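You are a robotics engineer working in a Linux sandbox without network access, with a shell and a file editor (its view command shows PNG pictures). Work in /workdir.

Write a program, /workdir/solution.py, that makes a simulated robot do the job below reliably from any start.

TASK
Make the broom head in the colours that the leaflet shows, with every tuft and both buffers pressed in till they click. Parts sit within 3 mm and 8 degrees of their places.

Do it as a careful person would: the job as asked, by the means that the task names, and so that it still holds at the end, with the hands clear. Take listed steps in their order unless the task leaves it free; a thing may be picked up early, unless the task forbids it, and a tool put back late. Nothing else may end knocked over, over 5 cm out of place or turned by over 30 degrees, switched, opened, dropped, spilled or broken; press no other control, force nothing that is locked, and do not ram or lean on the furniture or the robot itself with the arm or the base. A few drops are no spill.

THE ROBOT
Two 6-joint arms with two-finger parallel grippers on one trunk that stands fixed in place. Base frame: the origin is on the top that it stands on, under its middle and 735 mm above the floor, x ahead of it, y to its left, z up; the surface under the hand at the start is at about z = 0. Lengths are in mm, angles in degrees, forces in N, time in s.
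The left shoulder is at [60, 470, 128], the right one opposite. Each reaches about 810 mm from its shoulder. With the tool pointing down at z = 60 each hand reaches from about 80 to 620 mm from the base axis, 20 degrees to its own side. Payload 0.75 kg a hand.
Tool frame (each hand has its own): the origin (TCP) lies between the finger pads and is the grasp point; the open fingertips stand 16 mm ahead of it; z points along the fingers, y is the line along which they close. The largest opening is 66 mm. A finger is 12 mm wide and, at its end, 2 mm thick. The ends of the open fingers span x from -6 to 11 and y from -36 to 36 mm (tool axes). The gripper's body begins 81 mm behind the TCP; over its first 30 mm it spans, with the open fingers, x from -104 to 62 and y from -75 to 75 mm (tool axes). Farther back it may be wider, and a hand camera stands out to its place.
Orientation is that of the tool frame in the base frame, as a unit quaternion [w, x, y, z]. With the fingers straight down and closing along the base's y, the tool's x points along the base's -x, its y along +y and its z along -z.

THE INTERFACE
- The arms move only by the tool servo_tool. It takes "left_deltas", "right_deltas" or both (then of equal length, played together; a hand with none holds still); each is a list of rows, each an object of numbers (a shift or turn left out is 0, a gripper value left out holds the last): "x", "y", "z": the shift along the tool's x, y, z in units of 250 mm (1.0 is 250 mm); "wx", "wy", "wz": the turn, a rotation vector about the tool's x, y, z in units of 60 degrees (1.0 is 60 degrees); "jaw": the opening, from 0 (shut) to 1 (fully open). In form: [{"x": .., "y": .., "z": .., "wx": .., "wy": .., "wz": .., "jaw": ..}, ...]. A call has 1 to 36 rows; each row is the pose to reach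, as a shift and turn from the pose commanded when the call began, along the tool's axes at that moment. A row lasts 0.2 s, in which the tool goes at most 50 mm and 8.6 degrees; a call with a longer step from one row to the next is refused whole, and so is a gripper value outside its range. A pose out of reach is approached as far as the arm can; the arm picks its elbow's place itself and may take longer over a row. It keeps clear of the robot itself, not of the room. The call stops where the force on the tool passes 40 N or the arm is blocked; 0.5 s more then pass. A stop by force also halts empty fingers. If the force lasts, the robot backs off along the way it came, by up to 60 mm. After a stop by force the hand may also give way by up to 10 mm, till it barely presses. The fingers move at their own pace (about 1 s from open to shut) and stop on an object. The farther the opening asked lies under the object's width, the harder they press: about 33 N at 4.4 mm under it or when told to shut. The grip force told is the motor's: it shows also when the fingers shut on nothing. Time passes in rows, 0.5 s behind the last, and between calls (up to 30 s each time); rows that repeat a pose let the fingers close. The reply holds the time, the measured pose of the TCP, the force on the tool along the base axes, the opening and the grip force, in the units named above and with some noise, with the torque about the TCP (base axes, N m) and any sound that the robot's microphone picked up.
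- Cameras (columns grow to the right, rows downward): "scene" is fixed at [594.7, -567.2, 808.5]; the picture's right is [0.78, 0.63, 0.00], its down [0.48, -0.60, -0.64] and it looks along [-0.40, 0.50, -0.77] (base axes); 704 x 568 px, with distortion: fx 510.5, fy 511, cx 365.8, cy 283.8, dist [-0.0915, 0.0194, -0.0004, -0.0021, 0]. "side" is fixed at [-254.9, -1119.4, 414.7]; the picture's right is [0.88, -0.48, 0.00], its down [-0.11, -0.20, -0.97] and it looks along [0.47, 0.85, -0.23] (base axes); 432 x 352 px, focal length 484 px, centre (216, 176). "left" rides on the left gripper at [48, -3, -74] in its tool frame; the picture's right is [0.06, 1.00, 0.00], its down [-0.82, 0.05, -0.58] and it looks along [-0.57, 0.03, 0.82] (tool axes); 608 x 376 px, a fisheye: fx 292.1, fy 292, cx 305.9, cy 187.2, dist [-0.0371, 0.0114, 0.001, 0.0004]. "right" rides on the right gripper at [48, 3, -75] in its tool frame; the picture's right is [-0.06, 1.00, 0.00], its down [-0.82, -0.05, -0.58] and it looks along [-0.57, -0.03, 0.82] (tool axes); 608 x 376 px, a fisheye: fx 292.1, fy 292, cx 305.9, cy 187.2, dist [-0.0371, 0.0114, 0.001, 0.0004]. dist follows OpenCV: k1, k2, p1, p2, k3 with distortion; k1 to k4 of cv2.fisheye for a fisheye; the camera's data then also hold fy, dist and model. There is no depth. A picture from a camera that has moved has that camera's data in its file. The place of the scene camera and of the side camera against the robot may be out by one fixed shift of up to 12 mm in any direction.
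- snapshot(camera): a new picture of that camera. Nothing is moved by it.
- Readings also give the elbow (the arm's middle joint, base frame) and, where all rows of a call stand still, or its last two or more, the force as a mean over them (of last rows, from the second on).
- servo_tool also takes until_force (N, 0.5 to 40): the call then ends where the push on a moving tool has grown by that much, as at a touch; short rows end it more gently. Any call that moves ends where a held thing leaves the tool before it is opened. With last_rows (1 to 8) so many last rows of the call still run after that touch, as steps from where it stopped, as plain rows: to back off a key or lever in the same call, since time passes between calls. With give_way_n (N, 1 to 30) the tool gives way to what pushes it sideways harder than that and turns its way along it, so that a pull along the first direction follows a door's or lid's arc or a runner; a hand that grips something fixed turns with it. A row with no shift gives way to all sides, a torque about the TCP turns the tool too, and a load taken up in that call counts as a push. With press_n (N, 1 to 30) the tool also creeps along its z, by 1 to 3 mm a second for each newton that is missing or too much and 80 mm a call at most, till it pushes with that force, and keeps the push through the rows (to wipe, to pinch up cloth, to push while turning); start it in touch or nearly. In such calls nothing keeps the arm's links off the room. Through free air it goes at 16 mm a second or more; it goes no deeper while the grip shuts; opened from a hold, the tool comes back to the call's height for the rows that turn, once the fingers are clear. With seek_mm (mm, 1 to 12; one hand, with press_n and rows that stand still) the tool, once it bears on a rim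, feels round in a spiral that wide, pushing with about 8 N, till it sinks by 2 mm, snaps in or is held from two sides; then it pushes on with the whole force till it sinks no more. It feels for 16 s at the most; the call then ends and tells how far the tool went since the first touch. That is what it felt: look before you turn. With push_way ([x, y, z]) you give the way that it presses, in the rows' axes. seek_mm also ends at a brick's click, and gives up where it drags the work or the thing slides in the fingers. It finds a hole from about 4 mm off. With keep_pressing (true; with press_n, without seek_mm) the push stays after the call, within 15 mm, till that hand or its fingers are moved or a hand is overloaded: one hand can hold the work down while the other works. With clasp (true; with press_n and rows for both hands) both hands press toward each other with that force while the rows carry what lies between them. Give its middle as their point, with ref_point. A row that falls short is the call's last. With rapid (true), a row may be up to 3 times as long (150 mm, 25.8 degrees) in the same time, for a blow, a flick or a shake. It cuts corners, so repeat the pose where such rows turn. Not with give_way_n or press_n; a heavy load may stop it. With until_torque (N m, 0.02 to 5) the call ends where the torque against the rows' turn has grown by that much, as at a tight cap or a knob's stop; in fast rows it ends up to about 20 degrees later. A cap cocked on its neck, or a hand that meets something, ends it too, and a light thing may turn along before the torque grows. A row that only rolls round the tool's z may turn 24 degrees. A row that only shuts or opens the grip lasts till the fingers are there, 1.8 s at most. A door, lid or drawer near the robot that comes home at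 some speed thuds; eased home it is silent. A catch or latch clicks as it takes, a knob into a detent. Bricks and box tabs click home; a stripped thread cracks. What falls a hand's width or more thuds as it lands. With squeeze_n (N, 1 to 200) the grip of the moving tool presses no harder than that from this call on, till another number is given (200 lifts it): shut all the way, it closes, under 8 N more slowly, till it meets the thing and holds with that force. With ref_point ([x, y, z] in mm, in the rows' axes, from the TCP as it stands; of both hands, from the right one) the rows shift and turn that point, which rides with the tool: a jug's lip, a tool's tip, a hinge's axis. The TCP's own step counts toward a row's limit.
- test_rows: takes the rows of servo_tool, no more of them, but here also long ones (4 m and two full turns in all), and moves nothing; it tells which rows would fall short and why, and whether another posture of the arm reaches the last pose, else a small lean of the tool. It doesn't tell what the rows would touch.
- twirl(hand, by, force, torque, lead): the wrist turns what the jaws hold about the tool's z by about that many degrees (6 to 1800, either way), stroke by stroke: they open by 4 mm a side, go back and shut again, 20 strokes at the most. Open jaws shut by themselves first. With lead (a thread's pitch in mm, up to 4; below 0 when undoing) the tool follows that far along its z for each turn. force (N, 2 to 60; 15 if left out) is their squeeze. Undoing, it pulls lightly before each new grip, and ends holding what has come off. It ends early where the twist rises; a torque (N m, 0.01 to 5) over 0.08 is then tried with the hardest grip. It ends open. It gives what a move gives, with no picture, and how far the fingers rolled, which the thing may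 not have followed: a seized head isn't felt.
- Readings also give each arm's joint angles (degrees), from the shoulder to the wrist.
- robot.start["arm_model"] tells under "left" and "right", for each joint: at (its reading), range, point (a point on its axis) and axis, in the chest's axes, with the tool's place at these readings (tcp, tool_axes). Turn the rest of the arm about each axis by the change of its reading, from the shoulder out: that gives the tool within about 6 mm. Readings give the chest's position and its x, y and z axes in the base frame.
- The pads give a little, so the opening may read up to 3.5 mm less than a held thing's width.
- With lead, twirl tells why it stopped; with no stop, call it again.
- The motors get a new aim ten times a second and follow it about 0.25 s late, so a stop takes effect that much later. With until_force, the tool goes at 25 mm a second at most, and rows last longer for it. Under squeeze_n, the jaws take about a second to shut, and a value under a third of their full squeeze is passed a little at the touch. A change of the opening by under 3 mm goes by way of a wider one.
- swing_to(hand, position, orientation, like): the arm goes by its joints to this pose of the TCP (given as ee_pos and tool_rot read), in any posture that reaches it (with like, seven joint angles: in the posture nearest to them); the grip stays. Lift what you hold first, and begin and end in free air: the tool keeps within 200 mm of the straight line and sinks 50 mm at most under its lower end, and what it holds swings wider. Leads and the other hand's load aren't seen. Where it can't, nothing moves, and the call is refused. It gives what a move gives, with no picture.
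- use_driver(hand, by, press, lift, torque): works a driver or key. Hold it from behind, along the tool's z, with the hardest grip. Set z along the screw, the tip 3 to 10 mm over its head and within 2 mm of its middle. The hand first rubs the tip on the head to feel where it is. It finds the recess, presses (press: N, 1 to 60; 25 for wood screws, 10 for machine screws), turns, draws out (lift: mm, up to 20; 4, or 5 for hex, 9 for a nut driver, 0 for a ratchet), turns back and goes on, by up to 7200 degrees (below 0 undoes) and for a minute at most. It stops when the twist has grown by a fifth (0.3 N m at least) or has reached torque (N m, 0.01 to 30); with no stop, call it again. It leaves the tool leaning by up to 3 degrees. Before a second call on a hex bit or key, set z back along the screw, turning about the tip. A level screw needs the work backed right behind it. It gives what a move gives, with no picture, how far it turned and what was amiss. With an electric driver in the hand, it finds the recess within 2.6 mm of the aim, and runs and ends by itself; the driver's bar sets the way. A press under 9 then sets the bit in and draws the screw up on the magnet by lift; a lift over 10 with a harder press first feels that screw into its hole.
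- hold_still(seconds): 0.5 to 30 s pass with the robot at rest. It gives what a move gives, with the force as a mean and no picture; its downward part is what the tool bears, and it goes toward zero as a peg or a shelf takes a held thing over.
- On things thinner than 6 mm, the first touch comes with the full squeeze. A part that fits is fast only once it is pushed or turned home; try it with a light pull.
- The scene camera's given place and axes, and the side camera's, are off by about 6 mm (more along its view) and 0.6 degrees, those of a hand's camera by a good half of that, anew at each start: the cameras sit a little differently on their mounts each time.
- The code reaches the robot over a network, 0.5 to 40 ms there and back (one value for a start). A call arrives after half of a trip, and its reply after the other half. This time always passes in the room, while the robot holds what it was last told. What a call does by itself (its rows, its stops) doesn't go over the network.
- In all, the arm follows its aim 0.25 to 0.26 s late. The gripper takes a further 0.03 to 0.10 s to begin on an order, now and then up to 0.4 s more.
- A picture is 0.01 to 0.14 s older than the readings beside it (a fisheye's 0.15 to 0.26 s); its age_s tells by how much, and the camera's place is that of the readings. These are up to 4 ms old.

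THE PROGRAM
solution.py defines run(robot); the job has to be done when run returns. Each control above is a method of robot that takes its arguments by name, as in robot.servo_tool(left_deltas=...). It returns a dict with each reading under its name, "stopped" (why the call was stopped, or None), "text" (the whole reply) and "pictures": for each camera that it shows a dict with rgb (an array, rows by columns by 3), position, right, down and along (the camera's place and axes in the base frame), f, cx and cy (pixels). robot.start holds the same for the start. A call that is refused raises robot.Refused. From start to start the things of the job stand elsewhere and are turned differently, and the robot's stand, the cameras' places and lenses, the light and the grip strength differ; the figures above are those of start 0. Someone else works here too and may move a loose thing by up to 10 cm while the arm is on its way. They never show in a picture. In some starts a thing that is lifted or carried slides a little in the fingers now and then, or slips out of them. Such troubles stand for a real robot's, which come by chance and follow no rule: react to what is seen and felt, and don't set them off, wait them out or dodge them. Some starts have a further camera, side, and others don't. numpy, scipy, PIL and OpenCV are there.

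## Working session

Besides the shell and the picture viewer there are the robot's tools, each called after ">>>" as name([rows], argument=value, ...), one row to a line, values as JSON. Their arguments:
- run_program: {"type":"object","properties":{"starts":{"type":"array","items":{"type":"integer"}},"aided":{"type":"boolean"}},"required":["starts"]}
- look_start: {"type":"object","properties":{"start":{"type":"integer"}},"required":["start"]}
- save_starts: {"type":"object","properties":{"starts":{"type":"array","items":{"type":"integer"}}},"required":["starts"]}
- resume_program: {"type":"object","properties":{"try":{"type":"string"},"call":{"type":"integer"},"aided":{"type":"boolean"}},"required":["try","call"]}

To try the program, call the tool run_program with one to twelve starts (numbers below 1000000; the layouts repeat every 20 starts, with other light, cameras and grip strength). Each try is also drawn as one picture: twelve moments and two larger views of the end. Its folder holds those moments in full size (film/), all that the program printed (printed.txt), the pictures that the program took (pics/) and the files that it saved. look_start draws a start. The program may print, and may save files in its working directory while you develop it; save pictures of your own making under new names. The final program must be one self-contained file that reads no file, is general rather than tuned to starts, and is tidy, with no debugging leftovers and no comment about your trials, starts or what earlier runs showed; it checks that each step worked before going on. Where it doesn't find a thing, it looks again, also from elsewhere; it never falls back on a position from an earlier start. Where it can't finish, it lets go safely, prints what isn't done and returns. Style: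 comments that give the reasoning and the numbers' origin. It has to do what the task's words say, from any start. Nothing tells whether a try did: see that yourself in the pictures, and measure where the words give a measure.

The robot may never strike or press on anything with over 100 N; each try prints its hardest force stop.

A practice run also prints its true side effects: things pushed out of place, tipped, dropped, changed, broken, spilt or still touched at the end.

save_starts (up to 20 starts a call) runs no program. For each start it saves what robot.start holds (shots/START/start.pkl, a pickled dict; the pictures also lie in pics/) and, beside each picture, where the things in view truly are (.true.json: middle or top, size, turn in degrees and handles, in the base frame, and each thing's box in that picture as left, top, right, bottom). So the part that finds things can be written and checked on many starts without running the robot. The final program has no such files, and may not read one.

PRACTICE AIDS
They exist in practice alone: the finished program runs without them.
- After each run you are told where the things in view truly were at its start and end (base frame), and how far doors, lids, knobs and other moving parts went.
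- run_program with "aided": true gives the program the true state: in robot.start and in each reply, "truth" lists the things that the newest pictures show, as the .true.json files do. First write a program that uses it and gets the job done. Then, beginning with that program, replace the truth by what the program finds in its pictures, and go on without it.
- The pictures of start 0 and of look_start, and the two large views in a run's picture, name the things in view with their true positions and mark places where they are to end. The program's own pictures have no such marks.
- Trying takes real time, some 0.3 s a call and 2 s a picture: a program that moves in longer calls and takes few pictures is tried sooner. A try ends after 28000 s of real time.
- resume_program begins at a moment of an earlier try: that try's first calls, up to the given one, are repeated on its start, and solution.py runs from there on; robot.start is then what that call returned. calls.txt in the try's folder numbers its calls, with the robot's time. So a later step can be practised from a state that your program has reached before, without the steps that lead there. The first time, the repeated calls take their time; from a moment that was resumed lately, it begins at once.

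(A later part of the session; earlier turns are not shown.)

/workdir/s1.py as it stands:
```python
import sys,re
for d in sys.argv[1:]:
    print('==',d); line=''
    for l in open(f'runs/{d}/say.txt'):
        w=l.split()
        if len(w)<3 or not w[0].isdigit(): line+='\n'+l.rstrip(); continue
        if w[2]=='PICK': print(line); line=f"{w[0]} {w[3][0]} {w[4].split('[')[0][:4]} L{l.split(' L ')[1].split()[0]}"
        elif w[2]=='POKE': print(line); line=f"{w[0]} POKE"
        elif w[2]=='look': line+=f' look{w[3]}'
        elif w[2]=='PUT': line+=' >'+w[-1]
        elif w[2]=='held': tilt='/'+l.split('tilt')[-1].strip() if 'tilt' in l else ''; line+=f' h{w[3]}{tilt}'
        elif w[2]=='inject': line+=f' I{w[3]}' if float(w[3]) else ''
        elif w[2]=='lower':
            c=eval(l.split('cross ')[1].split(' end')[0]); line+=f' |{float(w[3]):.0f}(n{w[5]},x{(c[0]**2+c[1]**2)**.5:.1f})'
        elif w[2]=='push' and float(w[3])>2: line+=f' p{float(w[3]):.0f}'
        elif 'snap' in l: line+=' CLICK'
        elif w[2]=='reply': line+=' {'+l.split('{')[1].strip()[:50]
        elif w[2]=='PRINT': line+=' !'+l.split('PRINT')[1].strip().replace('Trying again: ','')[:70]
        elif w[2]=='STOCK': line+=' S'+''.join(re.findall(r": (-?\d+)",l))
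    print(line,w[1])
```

```bash
cd /workdir && cat src/f_plan.py src/dbg.py; cat s2.sh; cat k2.py; cat m16.py; cat runn.sh
```

```text
# Heights of the TCP: fingertips clear a set tuft (102 high) at OVER, and so does a held tuft at CARRY.
OVER, CARRY = 140.0, 190.0
TCP, FINGERTIPS = np.zeros(3), np.array([4.5, 0, 16])       # in the tool's frame
ROLLS = np.array([rz(roll) for roll in range(0, 360, 15)])


@lru_cache
def hand_points(opening):
    """Points on the fingers, as the hand's camera shows them, and on the body, as the robot's description bounds it."""
    z = np.arange(16.0, -81, -6)
    low, high, thick = (np.interp(-z, (-16, 0, 20, 45, 62), sizes)
                        for sizes in ((-1, -6, -10, -17, -22), (10, 12, 17, 26, 32), (2, 6, 10, 16, 26)))
    fingers = [np.c_[x, side * (opening / 2 + y), z] for x in (low, (low + high) / 2, high)
               for y in (0 * z, thick) for side in (-1, 1)]

    def box(*spans):
        grid = np.stack(np.meshgrid(*[np.linspace(a, b, round((b - a) / 17) + 1) for a, b in spans]), -1).reshape(-1, 3)
        return grid[np.any((grid == grid.min(axis=0)) | (grid == grid.max(axis=0)), axis=1)]

    body = box((-104, 62), (-75, 75), (-111, -81)), box((34, 62), (-17, 17), (-81, -64)), box((-45, 45), (-45, 45), (-240, -111))
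    return np.concatenate(fingers), np.concatenate(body)


class Grasp:
    """A way to hold a part: its axis leans against the fingers, foot toward the camera, and a point on it is at pad."""

    def __init__(self, kind, lean, pad, h, spare=7):
        axis = -ry(lean)[:, 2]
        self.held, self.lean, self.by_tips = Part(kind, pad - h * axis, axis), lean, pad[2] > 0
        widest = h + 9 / max(0.1, abs(axis[0]))      # a cone is held where it leaves the pads
        self.width = 2 * self.held.radius(widest)
        self.opening = self.width + 2 * spare
        self.risk = (pad[2] - 8) * 0.7 + abs(h - 0.6 * self.held.length) / 20       # of a shallow or lopsided hold

    @staticmethod
    def usual(kind):
        """Some lean lets the camera see the foot; more gives reach; much takes up what lies, by the fingertips."""
        if kind == "buffer":
            return [Grasp(kind, lean, (4, 0, 10), 10.5) for lean in (8, 18, 28, 45)]
        return ([Grasp(kind, lean, (2.5, 0, 0), 70) for lean in (14, 22, 29, 35)]
                + [Grasp(kind, lean, (4, 0, 7), 62) for lean in (35, 42, 48, 68, 90, -90)])

    @staticmethod
    def makeshift(kind):
        """For what has fallen into a corner: anywhere along it, at any lean, and by less of the fingertips."""
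        return [Grasp(kind, lean, (4, 0, z), h, spare) for lean in range(-110, 111, 20) for z in (8, 12)
                for h in ((8,) if kind == "buffer" else (18, 32, 46, 60, 72)) for spare in (2.5, 5)]


def letting_go(part):
    """The opening that leaves 3 mm on each side."""
    return 2 * part.radius(part.length) + 6


def aligned(held, place, axes):
    """The pose nearest to this attitude that has the held part at place."""
    axes = shortest_turn(axes @ held.axis, place.axis) @ axes
    return place.foot - axes @ held.foot, axes


# One leg of a part's way: where the tool takes it up, and where it is to go (None: anywhere in the open).
Move = namedtuple("Move", "cost part arm grasp pose place", defaults=[None] * 5)


class Planner:
    """Chooses hand, grasp and attitude so that the hand keeps clear of everything, and the next move of a part."""

    def __init__(self, bench, arms):
        self.bench, self.arms = bench, arms
        self.shunned = []       # poses at which a grasp has failed

    def crowding(self, p, axes, opening, others, slack=0.0):
        """A cost for the hand's way straight down to this pose; infinite if it would come within a margin less slack."""
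        fingers, body = (p + points @ axes.T for points in hand_points(opening))
        beside_board = np.abs(self.bench.stock.local(body)[:, 1]) > 400     # other work, up to 45 mm high, lies there
        floor = np.maximum(self.bench.height(body, 10), 45 * beside_board)
        gaps = [(fingers[:, 2] - self.bench.height(fingers, 2)).min() * 4, (body[:, 2] - floor).min() - 4]
        points = np.concatenate([fingers, body])
        gaps.append(self.bench.distance_to_uprights(points).min() - 8)
        low = points[points[:, 2] < 125]
        for other in others:
            near = low[np.linalg.norm(low - other.middle, axis=1) < 100]
            if len(near) and min(gaps) >= -slack:
                gaps.append(other.distance(near + np.arange(0, 81, 16)[:, None, None] * UP).min() - 2)
        return np.inf if min(gaps) < -slack else np.sum(6 * np.exp(-np.array(gaps) / 4))

    @staticmethod
    def poses(arm, held, place, tilt=55, slant=20):
        """(cost, pose) for each turn of the hand about the part's axis that has the held part at place.

        The fingers point down within tilt degrees, and the line between them is level within slant.
        """
        frame = rz(heading(place.axis)) @ ry(math.degrees(math.acos(np.clip(place.axis[2], -1, 1))))
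        upright = shortest_turn(DOWN @ held.axis, UP) @ DOWN
        turns = frame @ ROLLS @ upright
        for axes in turns[(-turns[:, 2, 2] > math.cos(math.radians(tilt))) & (np.abs(turns[:, 2, 1]) < math.sin(math.radians(slant)))]:
            p = place.foot - axes @ held.foot
            strain = arm.strain(p, axes)
            if strain < 1 and arm.strain(np.r_[p[:2], OVER], axes) < 1 and arm.strain(*arm.within_reach(np.r_[p[:2], CARRY], axes)) < 1.05:
                yield 2 * strain ** 4 + 5 * abs(axes[2, 1]), (p, axes)

    def roomiest(self, poses, opening, others, slack=0.0, to_beat=np.inf):
        """The (cost, pose) that is best when its crowding counts too."""
        best = np.inf, None
        for cost, pose in sorted(poses, key=first):
            if cost < min(best[0], to_beat):
                best = min(best, (cost + self.crowding(*pose, opening, others, slack), pose), key=first)
        return best

    def untried(self, poses):
        return [(cost, (p, axes)) for cost, (p, axes) in poses
                if not any(math.dist(p, q) < 6 and np.linalg.norm(rotvec(axes.T @ turned)) < 20 for q, turned in self.shunned)]

    def pose_to_take(self, arm, grasp, part, others):
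        return self.roomiest(self.untried(self.poses(arm, grasp.held, part)), grasp.opening, others)

    def pose_to_leave(self, arm, held, place, others):
        return self.roomiest(self.poses(arm, held, place), letting_go(held), others)

    def makeshift(self, part, others, arms, limit=np.inf):
        """The best move that takes up a part anyhow, if it costs less than limit; the fingers may brush past things."""
        best = Move(limit)
        for grasp in Grasp.makeshift(part.kind):
            for arm in arms:
                poses = self.untried(self.poses(arm, grasp.held, part, 45, 45))
                cost, pose = self.roomiest(poses, grasp.opening, others + [part], 2.0, best.cost - grasp.risk)
                best = min(best, Move(cost + grasp.risk, part, arm, grasp, pose), key=first)
        return best if best.pose else None

    def way_out(self, part, pose, opening, others):
        """How to draw a gripped part 70 mm out from between others: straight up unless along itself is freer."""
        h, reach = np.linspace(0, part.length, 9), np.arange(10, 71, 10)[:, None, None]
        ways = [UP] + [unit(np.r_[way[:2], max(way[2], 0.1)]) for way in (part.axis, -part.axis) if way[2] > -0.3]
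        ways[1:] = [way for way in ways[1:] if all(self.crowding(pose[0] + d * way, pose[1], opening, others, 2.0) < np.inf for d in (35, 70))]
        return 70 * max(ways, key=lambda way: min([(other.distance(part.at(h) + reach * way) - part.radius(h)).min() for other in others] + [-2]))

    def is_hole(self, place):
        return place.foot[2] < self.bench.height(place.foot) - 5

    @staticmethod
    def is_free(place, others):
        """No other part is at this place or over it."""
        h = np.linspace(0, place.length, 9)
        column = place.at(h) + np.arange(0, 81, 10)[:, None, None] * UP
        return all((other.distance(column) - place.radius(h)).min() > 3 for other in others)

    def spots(self):
        """Places on the bare board, well away from the arms' feet."""
        spots = self.bench.stock.at(level_grid((-40, 0, 35, 95, 135, 175, 212), (-350, -305, -255, -75, -38, 0, 38, 75, 255, 305, 350), MAT_Z - STOCK_Z))
        return spots[(self.bench.height(spots, 30) == MAT_Z) & (self.bench.distance_to_uprights(spots) > 60)]

    def stands(self, kind):
        """Where a part may wait between two grasps: a tuft in a rack or lying on the board, a buffer on the board."""
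        if kind == "buffer":
            return [Part(kind, spot) for spot in self.spots()]
        axes = [rz(yaw) @ unit([HEAD_TO, 0, HEAD_R - PEG_R]) for yaw in range(0, 360, 45)]
        # It is let go 4 mm up, which keeps the fingertips off the board.
        lying = [Part(kind, spot + (PEG_R + 4) * UP - 40 * axis * [1, 1, 0], axis) for spot in self.spots() for axis in axes]
        return ([Part(kind, seat) for seat in self.bench.seats[len(STOCK_HOLES):]]
                + [part for part in lying if np.all(self.bench.height(part.at([0, 40, 80]), 14) == MAT_Z)])

    def open_stand(self, arm, held, others):
        """The place on the board with most room where a held part can be left: lying, upright, or else as it hangs."""
        hangs = DOWN @ held.axis
        lift = max(0, -hangs[2]) * held.length + math.hypot(*hangs[:2]) * held.radius(held.length)
        stands = [(0, stand) for stand in self.stands(held.kind) if not stand.upright]
        for spot in self.spots():
            stands += [(0, Part(held.kind, spot)), (10, Part(held.kind, spot + lift * UP, hangs))]

        def cost(stand):
            ends = stand.at([0, stand.length])
            room = min([other.distance(ends).min() for other in others] + [self.bench.distance_to_uprights(ends).min() / 2, 70])
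            walls = sum(np.any(self.bench.height(ends + reach * ring(8)[:, None]) != MAT_Z) for reach in (20, 35, 50))
            return self.pose_to_leave(arm, held, stand, others)[0] - room / 5 + 2 * walls

        return min(((extra + cost(stand), stand) for extra, stand in stands), key=first)[1]

    def next_move(self, part, goals, others, relays=0):
        """The first leg of the part's best way to a goal by that many stands, found backward; None if there is none."""
        grasps = Grasp.usual(part.kind)

        @lru_cache(None)
        def way(arm, grasp, place, leaving):
            if place.is_tuft and not (place.upright or grasp.by_tips):
                return np.inf, None
            if not leaving:
                return self.pose_to_take(arm, grasp, place, others)
            # The more a part leans in the hand, the less sure is its foot's place. A rack's holes forgive that.
            in_stock = place.upright and place.foot[2] > MAT_Z + 5
            return (np.inf, None) if in_stock and abs(grasp.lean) > 35 else self.pose_to_leave(arm, grasp.held, place, others)

        def best_leg(start, ends):
            best = Move(np.inf)
            for grasp in grasps:
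                for arm in self.arms:
                    cost = abs(grasp.lean) / 10 + grasp.by_tips
                    if ends and cost + ends[0][0] < best.cost:
                        picking, pose = way(arm, grasp, start, False)
                        for rest, end in ends:
                            total = cost + picking + rest + math.dist(start.foot, end.foot) / 200
                            if total < best.cost:
                                best = min(best, Move(total + way(arm, grasp, end, True)[0], start, arm, grasp, pose, end), key=first)
            return best

        ends = [(0, goal) for goal in goals if self.is_free(goal, others)]
        stands = [stand for stand in self.stands(part.kind) if relays and self.is_free(stand, others)]
        for _ in range(relays):
            ends = sorted([(best_leg(stand, ends).cost, stand) for stand in stands], key=first)
            ends = [end for end in ends if end[0] < np.inf]
        move = best_leg(part, ends)
        return move if move.pose else None

    def move_aside(self, part, others):
        stands = [stand for stand in self.stands(part.kind) if math.dist(stand.middle, part.middle) > 100]
        return self.next_move(part, stands, others) or self.makeshift(part, others, self.arms)




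import pickle, time, traceback, builtins
class Spy:
    """dev only: records calls"""
    def __init__(s,robot): s._r=robot; s.start=robot.start; s.Refused=robot.Refused; s.log=[('start',{},s.cp(robot.start))]; s.truth=robot.start.get('truth'); s.t=0
    def cp(s,r):
        d={k:v for k,v in r.items() if k!='pictures'}; d['pictures']={c:{a:b for a,b in p.items() if a!='rgb'} for c,p in r.get('pictures',{}).items()}; return d
    def __getattr__(s,n):
        f=getattr(s._r,n)
        def g(**k):
            r=f(**k); s.log.append((n,k,s.cp(r))); s.truth=r.get('truth',s.truth); s.t=r.get('time_s',s.t)
            extra={a:b for a,b in r.items() if not a.startswith(('left','right','chest')) and a not in('text','pictures','truth','time_s','taken','head pan, tilt','stops so far') and b}
            if extra: say('   reply',n,extra)
            return r
        return g
SPY=None; _F=None; KEEP=[]; JOB=None
def fmt(x):
    if isinstance(x,np.ndarray): return np.round(x,2 if np.abs(x).max(initial=0)<=1 else 1).tolist()
    if isinstance(x,(float,np.floating)): return round(float(x),2)
    if isinstance(x,Part): return '%s%s%s'%(x.kind,fmt(x.foot),'' if x.axis[2]==1 else fmt(x.axis))
    if isinstance(x,Arm): return x.name
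    return x
def say(*a):
    global _F
    if _F is None: _F=open('say.txt','w')
    builtins.print('%d %.0fs'%(len(SPY.log)-1,SPY.t),*map(fmt,a),file=_F,flush=True)
def print(*a): say('PRINT',*a); builtins.print(len(SPY.log)-1,*a)
def keep(tag,**k): KEEP.append((len(SPY.log)-1,tag,k))
def T3(p): return (p.kind,p.foot.copy(),p.axis.copy())
def wrap(owner,name,before=None,after=None):
    f=owner[name] if isinstance(owner,dict) else getattr(owner,name)
    def g(*a,**k):
        if before: before(*a,**k)
        r=f(*a,**k)
        if after: after(r,*a,**k)
        return r
    if isinstance(owner,dict): owner[name]=g
    else: setattr(owner,name,g)
def state(j): return dict(err=[a.error for a in j.arms],plates=[p.place.copy() for p in j.calibration.plates],sheet=j.bench.sheet,seats=[T3(p) for p in j.seats],placed=[j.seats.index(p) for p in j.placed],loose=[T3(p) for p in j.loose],busy=j.busy and j.busy.name,held=j.held and T3(j.held),board=[a.board_colour for a in j.arms])
def restore(j,S):
    for a,e,b in zip(j.arms,S['err'],S['board']): a.error=e; a.board_colour=b
    j.calibration.stock=Plate(STOCK_HOLES,S['plates'][0]); j.bench=Bench(j.calibration.stock,j.arms); j.bench.sheet=S['sheet']; j.planner=Planner(j.bench,j.arms)
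    j.seats=[Part(*p) for p in S['seats']]; j.placed=[j.seats[i] for i in S['placed']]; j.loose=[Part(*p) for p in S['loose']]
    j.busy={a.name:a for a in j.arms}.get(S['busy']); j.held=S['held'] and Part(*S['held'])
    for a in j.arms: a.swing(*a.pose)
def near_truth(p):
    c=p.at(p.length/2); T=[t for t in SPY.truth or [] if p.kind in t['name']]
    if not T: return ''
    t=min(T,key=lambda t:math.dist(c,t['centre'])); return 'truth-%s tilt %s'%(fmt(np.array(t['centre'])-c),t['tilt'])
G=globals(); PICK=[0]; PRE=[None]; TRY=[0]; GOAL=[None]; CFG=dict(inject=None,resume=None); RNG=np.random.default_rng(1)
wrap(Job,'take_stock',after=lambda r,j,l:(say('STOCK',j.missing(),*[p for p in j.loose if not p.upright]),keep('stock',**state(j))))
wrap(Job,'moves',before=lambda j,k:keep('state',**state(j)))
wrap(Job,'step',before=lambda j,m:say('PICK',m.arm,m.part,'L',str(m.grasp.lean)+('' if m.place else 'M%.0f'%m.cost),'q',m.arm.aim(*m.pose).round()))
wrap(Job,'pick',before=lambda j,m:m.place or say('  makeshift',m.cost,m.grasp.held,'open',m.grasp.opening,m.grasp.width,m.pose[0],m.pose[1][:,2],m.pose[1][:,1]),after=lambda r,j,m:say('  gap',m.arm.gap,j.held))
wrap(Job,'lay',before=lambda j,a,p,d=0:say(' PUT',p,'lay%d'%d))
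wrap(Job,'put',before=lambda j,a,p:(say(' PUT',p,'seat' if p in j.seats else 'rack'),TRY.__setitem__(0,0)))
wrap(Job,'poke',before=lambda j,a,p,s,ax:say('POKE',a,s))
QS=[]
wrap(G,'fit_upright',after=lambda r,*a:QS.append(r)); wrap(G,'fit_free',after=lambda r,*a:QS.append(r))
_insp=Job.inspect
def _inspect(j,a,p,ax):
    QS.clear()
    try: _insp(j,a,p,ax)
    finally: say('  look',max(QS,default=0.),p,near_truth(p),np.array(QS)); keep('look',part=T3(p),q=max(QS,default=0))
Job.inspect=_inspect
wrap(Job,'look_over',after=lambda r,j:(say('OVER',len(j.placed)),keep('over',**state(j))))
_travel=Job.travel
def _chaos(j,a,p,ax,jaw=None):
    if j.held and CFG.get('drops') and math.dist(a.pose[0][:2],p[:2])>60 and RNG.random()<CFG['rate']:
        CFG['drops']-=1; f=RNG.uniform(.1,1); q=a.pose[0]+f*(p-a.pose[0]); q[2]=p[2]; _travel(j,a,q,ax); a.grip(45); a.grip(0); say('PRINT dev drop',q)
        raise Trouble('dropped')
    _travel(j,a,p,ax,jaw)
Job.travel=_chaos
wrap(G,'fit_held',before=lambda v,p,s:PRE.__setitem__(0,T3(p)),after=lambda r,v,p,s:(say('  held',r,p.into(*v.tool),'gap',v.gap,'q',v.q.round(),near_truth(p)),keep('held',part=T3(p),prior=PRE[0],q=r)))
wrap(Job,'drift',after=lambda r,*a:say('  drift',r))
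_over=Job.bring_over
def _bring(j,a,place):
    ax,goal=_over(j,a,place); TRY[0]+=1
    if CFG['inject'] and TRY[0]==1 and place in j.seats:
        d=rz(RNG.uniform(0,360))[:,0]*RNG.choice(CFG['inject'][not place.is_tuft]); say('  inject',np.linalg.norm(d),d); goal=goal+d
    return ax,goal
Job.bring_over=_bring
_lower=Arm.lower
def _low(a,pt,goal,free=0.0):
    n=len(SPY.log); GOAL[0]=goal; T=[a.where(pt)-goal]; sv=a.servo
    def servo(*x): sv(*x); T.append(a.where(pt)-goal)
    a.servo=servo
    try: r=_lower(a,pt,goal,free)
    finally: del a.servo
    T=np.array(T); cross=T[np.abs(T[:,2]-free).argmin()]
    say('  lower',r,'n',len(T)-1,'start',T[0],'cross',cross,'end',T[-1],'F',a.force); keep('lower',T=T,free=free,arm=a.name,n0=n-1); return r
Arm.lower=_low
wrap(Arm,'push',after=lambda r,a,pt,f:say('    push',float(f),'at',a.where(pt)-GOAL[0],'F',a.force))
wrap(Job,'__init__',after=lambda r,j,robot:G.__setitem__('JOB',j))
_know=Job.get_to_know_the_bench
def _get(j):
    global RNG
    RNG=np.random.default_rng(int(abs(sum(SPY.start['left_ee_pos']))*10))
    if not SPY.start['time_s']: return _know(j)
    name,call=CFG['resume']; K=pickle.load(open(f'/workdir/runs/{name}/log.pkl','rb'))[1]
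    restore(j,[k for i,t,k in K if t in('state','dropped') and i<=call][-1])
Job.get_to_know_the_bench=_get
_run=run
def run(robot):
    global SPY
    SPY=Spy(robot)
    try: _run(SPY)
    except Exception: say(traceback.format_exc()); builtins.print(traceback.format_exc()[-600:])
    finally: pickle.dump((SPY.log,KEEP),open('log.pkl','wb'))
python3 s1.py "$@" | grep -vP '^\d+ [lr] \w+ L(8|14|18|22) look[\d.]+ \|-?[012]\([^)]*\) >seat( h[\d.]+/\d)+( CLICK)? \|-?\d\([^)]*\)( p6| p10| p15| CLICK)*$' | sed "s/the [a-z]* arm was stopped in row [0-9]* ([a-z ]*): the held.\{1,22\}/SLIP/; s/{'stopped[^!]*!/!/; s/part is found that can be brought to a seat/plan/g; s/part is no longer where it was/gone/g" | cut -c1-230
from dev import *
import time
def job_at(run,call=10**9):
    L,K=pickle.load(open(f'/workdir/runs/{run}/log.pkl','rb'))
    S=[k for i,t,k in K if t in('state','stock') and i<=call][-1]
    class R: start=L[0][2]
    j=Job(R)
    for a,e in zip(j.arms,S['err']): a.error=e
    j.calibration.stock=Plate(STOCK_HOLES,S['plates'][0]); j.bench=Bench(j.calibration.stock,j.arms); j.bench.sheet=S['sheet']; j.planner=Planner(j.bench,j.arms)
    j.seats=[Part(*p) for p in S['seats']]; j.placed=[j.seats[i] for i in S['placed']]; j.loose=[Part(*p) for p in S['loose']]
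    return j
if __name__=='__main__':
    j=job_at('018_start4'); p=[p for p in j.loose if not p.upright][0]; print(p.foot,p.axis,j.bench.stock.place, j.bench.stock.local(p.foot))
    arm=j.arms[1]
    for g in Grasp.all_for('cream')[4:]:
        place=p;held=g.held
        frame = rz(heading(place.axis)) @ ry(math.degrees(math.acos(min(1, place.axis[2]))))
        upright = shortest_turn(DOWN @ held.axis, UP) @ DOWN
        for roll in range(0,360,15):
            axes = frame @ rz(roll) @ upright; q=place.foot-axes@held.foot
            if axes[2,2]<-.3 and abs(axes[2,1])<.1: print(g.lean,roll,q,arm.aim(q,axes).round(),round(arm.strain(q,axes),2),round(arm.strain(np.r_[q[:2],OVER],axes),2),j.planner.crowding(q,axes,38.6,j.others(p)), j.planner.best_pose(arm,held,p,j.others(p))[0])
from m13 import *
# search eval on the take_stock moments of job runs; arg run[:call,call]
def job_scenes(run,calls=None,most=3):
    L,K,arms,V,B=setup(run); ga=gauge_from(L,B,K); ks=[k for k in K if k[1]=='stock'][1:]; n=0; seen=set()
    for i,t,S in ks:
        if calls and i not in calls: continue
        key=len(S['placed'])
        if not calls and key in seen: continue
        seen.add(key)
        ids=[j for j in V if j<=i][-14:]
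        for arm,col in zip(arms.values(),S['board']): arm.board_colour=col
        views=[B.interpret(V[j]) for j in ids]; seats=[Part(*p) for p in S['seats']]; placed=[seats[j] for j in S['placed']]
        T=[dict(t,c=np.array(t['centre'])-ga(np.array(t['centre']))) for t in truth_at(L,ids[0],i+1) if 'tuft' in t['name'] or 'buffer' in t['name']]
        before=[k for j,t,k in K if t in('state',) and j<ids[0]][-1]
        allT=truth_at(L,0,i+1)
        known=placed+[p for p in (Part(*p) for p in S['loose']) if any(math.dist(p.foot,q[1])<4 for q in before['loose']) and p.upright]
        T=[t for t in T if not any(math.dist(p.middle,t['c'])<8 for p in known)]
        wanted={k:sum(s.kind==k for s in seats)-sum(p.kind==k for p in known) for k in KINDS}
        yield f'{run}:{i}',views,B,known,wanted,T
if __name__=='__main__':
    for a in sys.argv[1:]:
        run,_,c=a.partition(':')
        for sc in job_scenes(run,[int(x) for x in c.split(',')] if c else None): report(*sc)
(python3 m16.py 018_start1:449,601,688 018_start2 018_start4 018_start17:765,808 > /tmp/o1.txt 2>&1 & python3 m16.py 018_start{7,8,11} 018_start15:252 018_start6:708 > /tmp/o2.txt 2>&1; wait); cat /tmp/o1.txt /tmp/o2.txt | cut -c1-160 | sed 's/ 14 views//; s/018_start//'
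```

```bash
cd /workdir && ls runs | tail -15; ./s2.sh 019_start{4,2} | cut -c1-200; cat m13.py | head -60
```

```text
018_start6
018_start7
018_start8
019_start1
019_start12
019_start13
019_start16
019_start17
019_start19
019_start2
019_start3
019_start4
019_start5
019_start7
019_start8
from h2 import *
import time,dev
def truth_at(L,a,b):
    T=[]
    for n,k,r in L[a:b]:
        for t in r.get('truth') or []:
            if not any(t['name']==u['name'] and math.dist(t['centre'],u['centre'])<6 for u in T): T.append(t)
    return T
def gauge_from(L,B,K):
    # rigid fit of the first stock-taking's upright parts to the truth
    i,_,S=[k for k in K if k[1]=='stock'][0]; T=truth_at(L,0,i+1); P=[];Q=[]
    for p in S['loose']:
        p=Part(*p); c=p.at(p.length/2); t=min([t for t in T if p.kind in t['name']],key=lambda t:math.dist(t['centre'],c))
        if p.axis[2]==1 and math.dist(t['centre'],c)<15: P.append(c);Q.append(t['centre'])
    P=np.array(P);G=np.array(Q)-P; g=G.mean(0)*[1,1,0]; m=P.mean(0); d=P-m; yaw=np.sum(d[:,0]*(G-g)[:,1]-d[:,1]*(G-g)[:,0])/np.sum(d[:,:2]**2)
    return lambda c: g+yaw*np.cross(UP,c-m)
def scenes(run):
    L,K,arms,V,B=setup(run); ga=gauge_from(L,B,K); S0=[k for k in K if k[1]=='stock'][0][2]
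    def make(tag,a,b,S):
        for arm,col in zip(arms.values(),S['board']): arm.board_colour=col
        views=[B.interpret(V[i]) for i in V if a<i<=b]; seats=[Part(*p) for p in S['seats']]; placed=[seats[i] for i in S['placed']]
        T=[dict(t,c=np.array(t['centre'])-ga(np.array(t['centre']))) for t in truth_at(L,a+1,b+1) if 'tuft' in t['name'] or 'buffer' in t['name']]
        T=[t for t in T if not any(math.dist(p.at(p.length/2),t['c'])<6 for p in placed)]
        wanted={k:sum(s.kind==k and s not in placed for s in seats) for k in KINDS}
        return f'{run}:{tag}',views,B,placed,wanted,T
    i0=[k for k in K if k[1]=='stock'][0][0]
    yield make('init',10,i0,S0)
    D=[k for k in K if k[1]=='dropped']
    if D:
        R=[k[0] for k in K if k[1]=='round']
        yield make('r0',D[0][0],R[1],D[0][2]); yield make('r1',R[1],R[3],D[0][2])
    else:
        last=0
        for n,(i,t,k) in enumerate(K):
            if t=='stock' and i>i0:
                a=max(j for j,t,_ in K[:n] if t in('look','held','lower')); yield make(f'{i}',a-2,i,k)
def report(name,views,B,placed,wanted,T,verbose=True):
    t0=time.time(); S=Search(views,B,placed); C=[]
    for f in ('upright','tilted'):
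        def spy(kind,*a,g=getattr(S,f)):
            for q,p in g(kind,*a): C.append((q,S.fill(p),p)); yield q,p
        setattr(S,f,spy)
    P=S.parts(wanted,.5); used=set(); lines=[]; bad=0
    def near(p):
        c=p.at(p.length/2); d=[math.dist(c,t['c']) if p.kind in t['name'] else 999 for t in T]+[998]; k=int(np.argmin(d)); return k,d[k]
    tilt=lambda p:round(math.degrees(math.acos(np.clip(p.axis[2],-1,1))))
    def ok(p):
        k,d=near(p); return d<9 and (abs(tilt(p)-T[k]['tilt'])<14 if p.is_tuft else min(abs(tilt(p)-T[k]['tilt']),abs(180-tilt(p)-T[k]['tilt']))<25)
    for p in P:
        k,d=near(p); q,f=next(((q,f) for q,f,x in C if x is p),(0,0))
        if not ok(p): bad+=1; lines.append(f'  FALSE {p.kind} q{q:.2f} f{f:.2f} mid{p.at(p.length/2).round()} tilt{tilt(p)} d{d:.0f}'+(f" ttilt{T[k]['tilt']}" if d<30 else ''))
        else:
            used.add(k)
            if (T[k]['tilt']>5 or q<.72) and verbose: lines.append(f"  ok {p.kind} q{q:.2f} f{f:.2f} d{d:.1f} tilt {tilt(p)}/{T[k]['tilt']} z{T[k]['c'][2]:.0f}")
    for k,t in enumerate(T):
        if k not in used:
            bad+=1; c=[(round(float(q),2),round(float(f),2),round(near(p)[1]),tilt(p)) for q,f,p in C if near(p)[0]==k and near(p)[1]<30]
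            lines.append(f"  MISSED {t['name'][:6]} {t['c'].round()} tilt{t['tilt']} cands(q,f,d,tilt) {c}")
    fq=sorted([(round(float(q),2),p.kind[:4]) for q,f,p in C if near(p)[1]>20 and f>.2],reverse=True)[:3]
    print(name,len(views),'views',f'{time.time()-t0:.0f}s','true',len(T),'of',sum(wanted.values()),'bad',bad,'phantoms',fq); bash: ./s2.sh: Permission denied
```

```bash
cd /workdir && ./s2.sh 019_start{3,13,19,17,5,16,12} | cut -c1-190
```

```text
bash: ./s2.sh: Permission denied
```

```bash
cd /workdir && chmod +x *.sh; ./s2.sh 019_start{3,13,19,17,5,16,12} | cut -c1-190
```

```text
== 019_start3
 S0000
187 l crea L14 look0.87 |0(n4,x0.4) >seat {'heard': 'thud'} !dev drop [402.4, 207.3, 190.0] !dropped S0000
450 r gold L68 look1.22 |-1(n4,x0.9) >lay0 |-0(n6,x0.4)
477 r gold L42 look1.12 |0(n3,x0.2) >rack h0.94/5 h1.03/6 |1(n11,x0.6)
512 r gold L14 look0.81 |-1(n4,x0.5) >seat h1.07/9 h1.02/8 |3(n11,x1.1) p6 p10 p15 p20 p25
548 r gold L14 look1.02
551 POKE CLICK |0(n8,x0.2)
657 l dark L14 look0.86 |-0(n3,x0.4) >seat !dev drop [256.7, 172.1, 190.0] !dropped S0000
713 l dark L22 look0.86 |-0(n4,x0.7) >rack h0.91/1 h0.92/1 |0(n9,x1.0)
775 r buff L8 look1.15 |0(n3,x0.3) !the fingers did not close on the buffer part S0000
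862 l buff L8 look1.01 |-0(n3,x1.2) >seat {'heard': 'thud'} !dev drop [348.8, 181.6, 140.0] !dropped S0000
921 l buff L8 look0.95 |-1(n5,x0.9) >seat h0.94/0 CLICK |1(n11,x0.2) !Done: all tufts and both buffers clicked home. 1304s
== 019_start13
 S0000
297 r gold L14 look1.03 |0(n4,x0.7) >seat {'heard': 'thud'} !dev drop [245.2, -87.1, 190.0] !dropped S0000
354 l gold L-90 look1.08 |-0(n3,x0.5) >lay0 |1(n4,x0.1)
377 r gold L14 look0.96 |1(n3,x0.4) >seat {'heard': 'thud'} !dev drop [237.5, -170.4, 190.0] !dropped S0000
463 l gold L14 look0.2 !the golden gone S0000
511 r gold L48 look1.0 |-1(n4,x0.6) >rack h0.98/1 h0.98/0 |-0(n12,x0.6)
549 r gold L14 look0.96 |0(n3,x0.5) >seat {'heard': 'thud'} !dev drop [284.2, -84.3, 190.0] !dropped S0000
632 l gold L-90 look1.06 |-0(n4,x0.2) >lay0 |-0(n5,x0.5)
657 l gold L42 look1.15 |-0(n3,x0.8) >rack h0.89/3 h0.94/3 |1(n8,x0.3)
718 l gold L90 look1.08 |-0(n2,x0.6) >lay0 |1(n5,x0.8)
742 l gold L42 look1.12 |0(n4,x0.6) >rack h0.95/1 h0.96/1 |-0(n8,x1.8)
896 l dark L90 look1.01 |-0(n3,x0.4) >lay0 |0(n5,x0.8)
921 l dark L42 look1.1 |-0(n3,x0.3) >rack h0.94/3 h0.95/3 |1(n8,x0.8)
983 r buff L8 look1.19 |-1(n4,x0.5) !the fingers did not close on the buffer part S0000
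1070 l buff L8 look1.2 |1(n2,x1.1) >seat h0.98/0 CLICK |0(n10,x1.2) !Done: all tufts and both buffers clicked home. 1564s
== 019_start19
 S0000
288 l crea L14 look0.86 |-0(n3,x0.2) >seat {'heard': 'thud'} !dev drop [201.8, 127.3, 190.0] !dropped S0000
343 r crea L22 look1.02 |-1(n2,x1.2) >rack h1.04/2 h1.18/0 |0(n12,x0.4)
498 r gold L14 look1.05 |-3(n4,x0.5) >seat h1.1/1 h1.08/1 CLICK |1(n9,x0.7)
559 l dark L14 look0.94 |-1(n5,x0.9) >seat {'heard': 'thud'} !dev drop [299.4, 251.0, 190.0] !dropped S0000
745 l buff L8 look1.18 |-0(n5,x0.1) !the fingers did not close on the buffer part S0000
803 l buff L8 look1.15 |-1(n4,x0.4) >seat h0.96/0 CLICK |0(n13,x0.1) !Done: all tufts and both buffers clicked home. 1124s
== 019_start17
 S0000
282 l crea L35 look1.01 |0(n3,x0.6) >rack h0.71/9 h0.82/10 |9(n8,x0.2) h0.76/12 h0.79/11 |9(n9,x0.2) h0.76/12 h0.81/12 |8(n9,x0.3)
351 l crea L14 look0.55 |-0(n4,x0.5) !the fingers did not close on the cream part S0000
404 l crea L90 look1.01 |0(n3,x0.9) >lay0 |-0(n6,x0.4)
429 l crea L42 look1.02 |1(n3,x1.0) >rack h0.89/3 h0.99/3 |0(n9,x0.6)
789 r buff L8 look1.15 |-0(n4,x0.3) >lay0 |0(n4,x1.6)
811 l buff L8 look1.15 |-2(n3,x0.9) >seat h0.92/0 CLICK |0(n11,x0.4) !Done: all tufts and both buffers clicked home. 1154s
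== 019_start5
 S0000
188 l crea L14 look0.93 |0(n3,x0.5) >seat {'heard': 'thud'} !dev drop [271.1, 202.6, 190.0] !dropped S0001 S0001
286 l crea L68 look0.89 |0(n4,x0.1) >lay0 |-1(n6,x0.5)
407 l crea L68 look0.79 |-0(n4,x0.4) >lay0 |-0(n5,x0.9)
432 l crea L42 look0.89 |1(n3,x0.3) >rack h0.9/2 h0.8/3 |0(n11,x0.7)
468 l crea L14 look0.91 |1(n3,x0.4) >seat !dev drop [282.7, 122.4, 190.0] !dropped S0000
523 l crea L-90M9 look1.05 |0(n8,x0.1) >lay40 !dev drop [275.2, 269.9, 140.0] !dropped S0000
587 l crea L-90 look0.86 |0(n3,x0.4) >lay0 |4(n6,x1.2)
611 l crea L42 look0.88 |-0(n4,x0.8) >rack h0.83/4 h0.96/3 |1(n10,x0.9)
739 r gold L29 look1.0 |-1(n3,x0.9) >seat h0.96/1 h0.97/1 |-0(n10,x1.2) p6 CLICK p10
960 r buff L28 look1.15 |-0(n2,x0.7) >seat h0.97/1 CLICK |0(n10,x0.6) !Done: all tufts and both buffers clicked home. 1425s
== 019_start16
 S0000
253 l crea L14 look1.04 |-1(n4,x0.5) >seat !dev drop [231.4, 17.2, 190.0] !dropped S0000
309 l crea L-70M10 look1.3 |-1(n46,x0.9) >lay40 |-1(n25,x0.2)
425 l crea L48 look0.97 |-0(n4,x0.5) >rack {'heard': 'thud'} !dev drop [294.2, 156.1, 190.0] !dropped S0000
571 r gold L14 look1.08 |1(n3,x0.2) >seat {'heard': 'thud'} !dev drop [257.3, -85.3, 190.0] !dropped S0000
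626 r gold L-90 look1.07 |1(n3,x0.7) >lay0 |0(n7,x1.3)
652 r gold L42 look1.2 |-0(n3,x0.7) >rack h1.03/4 h1.02/4 |0(n9,x0.4)
720 r gold L68 look1.12 |-0(n4,x0.5) >lay0 |1(n7,x0.4)
747 r gold L42 look1.21 |0(n4,x0.7) >rack h1.01/5 h0.98/4 |-0(n9,x1.6)
914 r dark L68 look1.16 |1(n4,x0.6) >lay0 !SLIP
974 r dark L68 look0.99 |1(n6,x0.7) >lay0 |0(n9,x0.8)
1004 r dark L42 look1.16 |1(n8,x0.7) >rack h0.98/3 h1.07/1 |0(n10,x0.2)
1042 r dark L14 look0.84 |-1(n7,x0.2) >seat h0.92/2 h0.92/0 |1(n14,x0.7) p6 p10 p15 CLICK p20
1119 l buff L8 look1.13 |0(n4,x0.3) >lay0 |-1(n5,x0.9)
1142 r buff L8 look1.24 |0(n9,x0.7) >seat h0.99/2 |14(n13,x0.1) h1.01/2 CLICK |1(n16,x0.1) !Done: all tufts and both buffers clicked home. 1704s
== 019_start12
 S0000
217 l crea L14 look0.91 |0(n4,x0.5) >seat {'heard': 'thud'} !dev drop [251.8, 41.4, 190.0] !dropped S1000 S1000
343 r crea L14 look1.02 |-1(n4,x0.2) >seat h1.11/2 h1.11/1 |0(n10,x0.6) p6 CLICK p10 !no cream plan S1000 S0000
463 r crea L-90M13 look1.0 |1(n10,x0.7) >lay40 |-0(n23,x1.1)
512 r crea L90 look0.94 |1(n4,x1.5) >lay0 |0(n6,x1.3)
538 r crea L42 look0.9
544 r crea L48 look0.89 |1(n3,x0.8) >rack h1.02/1 h1.04/0 |2(n12,x0.5)
837 l dark L14 look0.92 |-0(n4,x1.1) >seat {'heard': 'thud'} !dev drop [305.4, 64.1, 190.0] !dropped S0000
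894 l dark L70M4 look0.94 |0(n8,x0.1) >lay40 |-1(n23,x0.3)
940 l dark L68 look1.15 |-0(n5,x0.1) >lay0 |-0(n6,x0.8)
966 l dark L42 look1.14 |0(n4,x0.6) >rack h0.87/1 h0.92/1 |0(n9,x1.3)
999 l dark L14 look0.83 |0(n4,x0.2) >seat {'heard': 'thud'} !dev drop [286.9, 117.6, 190.0] !dropped S0000
1055 l dark L14 look0.89 |0(n3,x1.2) >rack h0.97/0 h1.01/0 |0(n11,x0.2)
1151 r buff L8 look1.23 |0(n3,x0.4) >seat h1.01/0 CLICK |1(n11,x0.8) !Done: all tufts and both buffers clicked home. 1632s
```

```bash
cd /workdir && for s in 3:775 13:983 19:745; do r=${s%:*}; c=${s#*:}; awk -v c=$c '$1>=c-1 && $1<c+18' runs/019_start$r/say.txt | cut -c1-220; awk -v c=$c '$1>=c+18' runs/019_start$r/say.txt | grep -m3 -E 'STOCK|PICK|look' | cut -c1-200; echo; done; ls runs/019_start3
```

```text
775 1051s PICK right buffer[271.4, -191.0, 12.0] L 8 q [49.0, -70.0, 108.0, 11.0, 48.0, -76.0]
782 1063s   look 1.15 buffer[271.5, -191.5, 12.0] truth-[1.5, 2.5, 0.0] tilt 0 [1.1, 1.2, 1.1]
787 1070s   lower 0.43 n 3 start [1.0, -1.4, 10.4] cross [-0.14, 0.3, 0.43] end [-0.14, 0.3, 0.43] F [0.7, 1.4, 1.5]
788 1072s PRINT Trying again: the fingers did not close on the buffer part
831 1125s STOCK {'cream': 0, 'golden': 0, 'dark': 0, 'buffer': 0}
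831 1125s PICK right buffer[264.7, -259.1, 12.0] L 8 q [41.0, -79.0, 120.0, 12.0, 46.0, -85.0]
837 1134s   look 1.15 buffer[264.7, -259.7, 12.0] truth-[2.3, 2.7, 0.0] tilt 0 [1.1, 1.2, 1.2]

983 1388s PICK right buffer[415.2, -133.8, 12.0] L 8 q [41.0, -49.0, 75.0, 5.0, 59.0, -51.0]
990 1401s   look 1.19 buffer[415.4, -134.4, 12.0] truth-[1.5, -2.6, 0.0] tilt 0 [1.2, 1.2, 1.2]
996 1409s   lower -0.62 n 4 start [-0.1, -1.5, 11.7] cross [0.15, 0.47, -0.62] end [0.15, 0.47, -0.62] F [1.7, 0.6, 1.1]
997 1410s PRINT Trying again: the fingers did not close on the buffer part
1040 1462s STOCK {'cream': 0, 'golden': 0, 'dark': 0, 'buffer': 0}
1040 1462s PICK right buffer[415.3, -77.9, 12.0] L 8 q [46.0, -42.0, 62.0, 5.0, 64.0, -46.0]
1046 1472s   look 1.22 buffer[415.4, -78.4, 12.0] truth-[1.5, -2.6, 0.0] tilt 0 [1.2, 1.2, 1.2]

745 983s PICK left buffer[428.2, 53.0, 12.0] L 8 q [-47.0, -36.0, 50.0, -4.0, 69.0, 48.0]
752 996s   look 1.18 buffer[427.8, 52.9, 12.0] truth-[3.2, 1.1, 0.0] tilt 0 [1.2, 1.2, 1.2]
759 1005s   lower -0.44 n 5 start [0.9, 0.1, 13.4] cross [-0.07, 0.08, -0.44] end [-0.07, 0.08, -0.44] F [0.5, -1.0, 1.4]
760 1007s PRINT Trying again: the fingers did not close on the buffer part
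803 1059s STOCK {'cream': 0, 'golden': 0, 'dark': 0, 'buffer': 0}
803 1059s PICK left buffer[402.3, 96.2, 12.0] L 8 q [-47.0, -46.0, 70.0, -3.0, 59.0, 33.0]
809 1069s   look 1.15 buffer[402.4, 96.1, 12.0] truth-[3.6, 0.9, 0.0] tilt 0 [1.1, 1.1, 1.2]

calls.txt
film
film.png
log.pkl
pics
printed.txt
say.txt
solution.py
```

```bash
cd /workdir && ./s2.sh 019_start{4,2} | cut -c1-190 | head -40; cat h2.py | head -40
```

```text
== 019_start4
 S0000
185 l crea L14 look0.82 |1(n3,x0.9) >seat !dev drop [189.9, -88.3, 190.0] !dropped S0000
240 r crea L35 look0.54 !the cream gone S0000
291 r crea L35 look1.0 |-0(n2,x0.7) CLICK >rack h1.0/2 h1.08/13 |53(n3,x3.2) h0.9/15 h0.71/13 |49(n3,x3.2) h0.54/17 h0.54/17 !the cream part is not properly in the hand >lay40 |10(n12,x26.7)
389 l crea L14 look0.38 !the cream gone S3000 S0000
513 r crea L14 look0.49 !the cream gone S2000 S0000
604 r crea L14 look0.53 |-1(n4,x0.1) >rack h0.67/0 h1.27/1 |2(n11,x1.2)
636 l crea L14 look0.65 |-0(n3,x0.5) >seat h0.51/2 h0.51/2 !the cream part is not properly in the hand >lay40 |18(n16,x1.5) S1000 S0000
787 r crea L14 look0.55 |-1(n3,x1.7) >seat h0.81/2 h0.92/1 |0(n9,x0.8) p6 p10 p15 p20 p25
820 r crea L14 look0.55 |-1(n3,x1.6) >seat h0.79/0 h0.82/1 |-1(n9,x0.4) p6 p10 p15 p20 p25
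853 r crea L14 look0.63 |0(n3,x0.5) >seat h0.74/1 h0.83/1 |0(n11,x0.1) p6 p10 p15 p20 p25
888 r crea L14 look0.67
891 POKE |-0(n9,x0.9) p6 p10 p15 !the cream part could not be pressed home S0000
950 r crea L14 look0.67
953 POKE |-0(n9,x0.7) p6 p10 p15 !the cream part could not be pressed home S1000 S2000
1055 r crea L50M11 look0.57 !the cream gone S1000 S0000
1149 l crea L14 look0.72 |-0(n6,x0.2) >seat h0.9/18 h0.76/12 |-0(n9,x0.7) p6 p10 p15 p20 p25
1185 r crea L14 look0.49 !the cream gone S0000
1233 r crea L14 look0.47 !Stopped: the cream gone !Not done: 4 cream part(s) are not set. !Not done: 4 golden part(s) are not set. !Not done: 4 dark part(s) are not set. !Not done: 2 buffer 
== 019_start2
 S0000
279 l crea L35 look1.05 |1(n3,x0.3) >rack h0.8/5 h0.89/4 |1(n12,x0.3)
316 l crea L14 look0.97 |0(n3,x0.6) >seat {'heard': 'thud'} !dev drop [193.5, 16.3, 190.0] !dropped S0000
371 r crea L42 look0.64
378 l crea L90 look0.73
385 r crea L50M25 look0.68 !no cream plan S0000 !no cream plan S0000
480 l crea L35 look0.64
487 r crea L35 look0.41 !the cream gone S0000
538 l crea L35 look0.65 !no cream plan S0000
589 r crea L14 look0.81 |-1(n4,x0.4) >rack h0.85/3 h1.06/1 |5(n11,x0.5)
750 r gold L68 look1.1 |-1(n6,x1.2) >lay0 |1(n6,x0.4)
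779 r gold L42 look1.17 |1(n4,x0.5) >rack h0.98/4 h1.02/3 |1(n12,x0.6)
1020 l buff L8 look1.11 |-1(n4,x0.3) >seat h0.97/1 CLICK |1(n12,x1.2) !Done: all tufts and both buffers clicked home. 1496s
from dev import *
import sys
def draw(v,p,im,k=1,col=(0,255,0)):
    a=unit(np.cross(p.axis,[1,0,.1])); b=np.cross(p.axis,a)
    for h,r in (((0,PEG_R),(PEG_LENGTH,FERRULE_R),(FERRULE_TO,FERRULE_R),(HEAD_TO,HEAD_R)) if p.is_tuft else ((0,BUFFER_R),(16,BUFFER_R),(16,BORE_R))):
        for u in v.project(p.at(h)+ring(20)@np.array([a,b,p.axis])*r): cv2.circle(im,tuple(((u+.5)*k-.5).round().astype(int).tolist()),1,col,-1)
def dots(v,P,im,k,col):
    for u in v.project(P): cv2.circle(im,tuple(((u+.5)*k-.5).round().astype(int).tolist()),1,col,-1)
def setup(run):
    L,K=load(run); S=[k for k in K if k[1] in('state','stock')][0][2]; arms,V=views(L,S['err'])
    B=Bench(Plate(STOCK_HOLES,S['plates'][0]),list(arms.values())); B.sheet=S['sheet']; return L,K,arms,V,B
if __name__=='__main__':
  ims=[]
  for run in sys.argv[1:]:
    L,K,arms,V,B=setup(run)
    for i,t,k in K:
        if t in('held',) and k['part'][0]=='buffer' and i<600:
            v=V[i]; im=cv2.resize(bgr(255*(v.rgb/220)**.55),None,fx=2,fy=2,interpolation=cv2.INTER_CUBIC); draw(v,Part(*k['part']),im,2)
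            for pin in PINS: dots(v,B.stock.at([*pin,33-36])+ring(12)*3.6,im,2,(0,0,255))
            ims.append(im[230:630,420:820])
  mont(ims[:8],4,'v/a.png')
```

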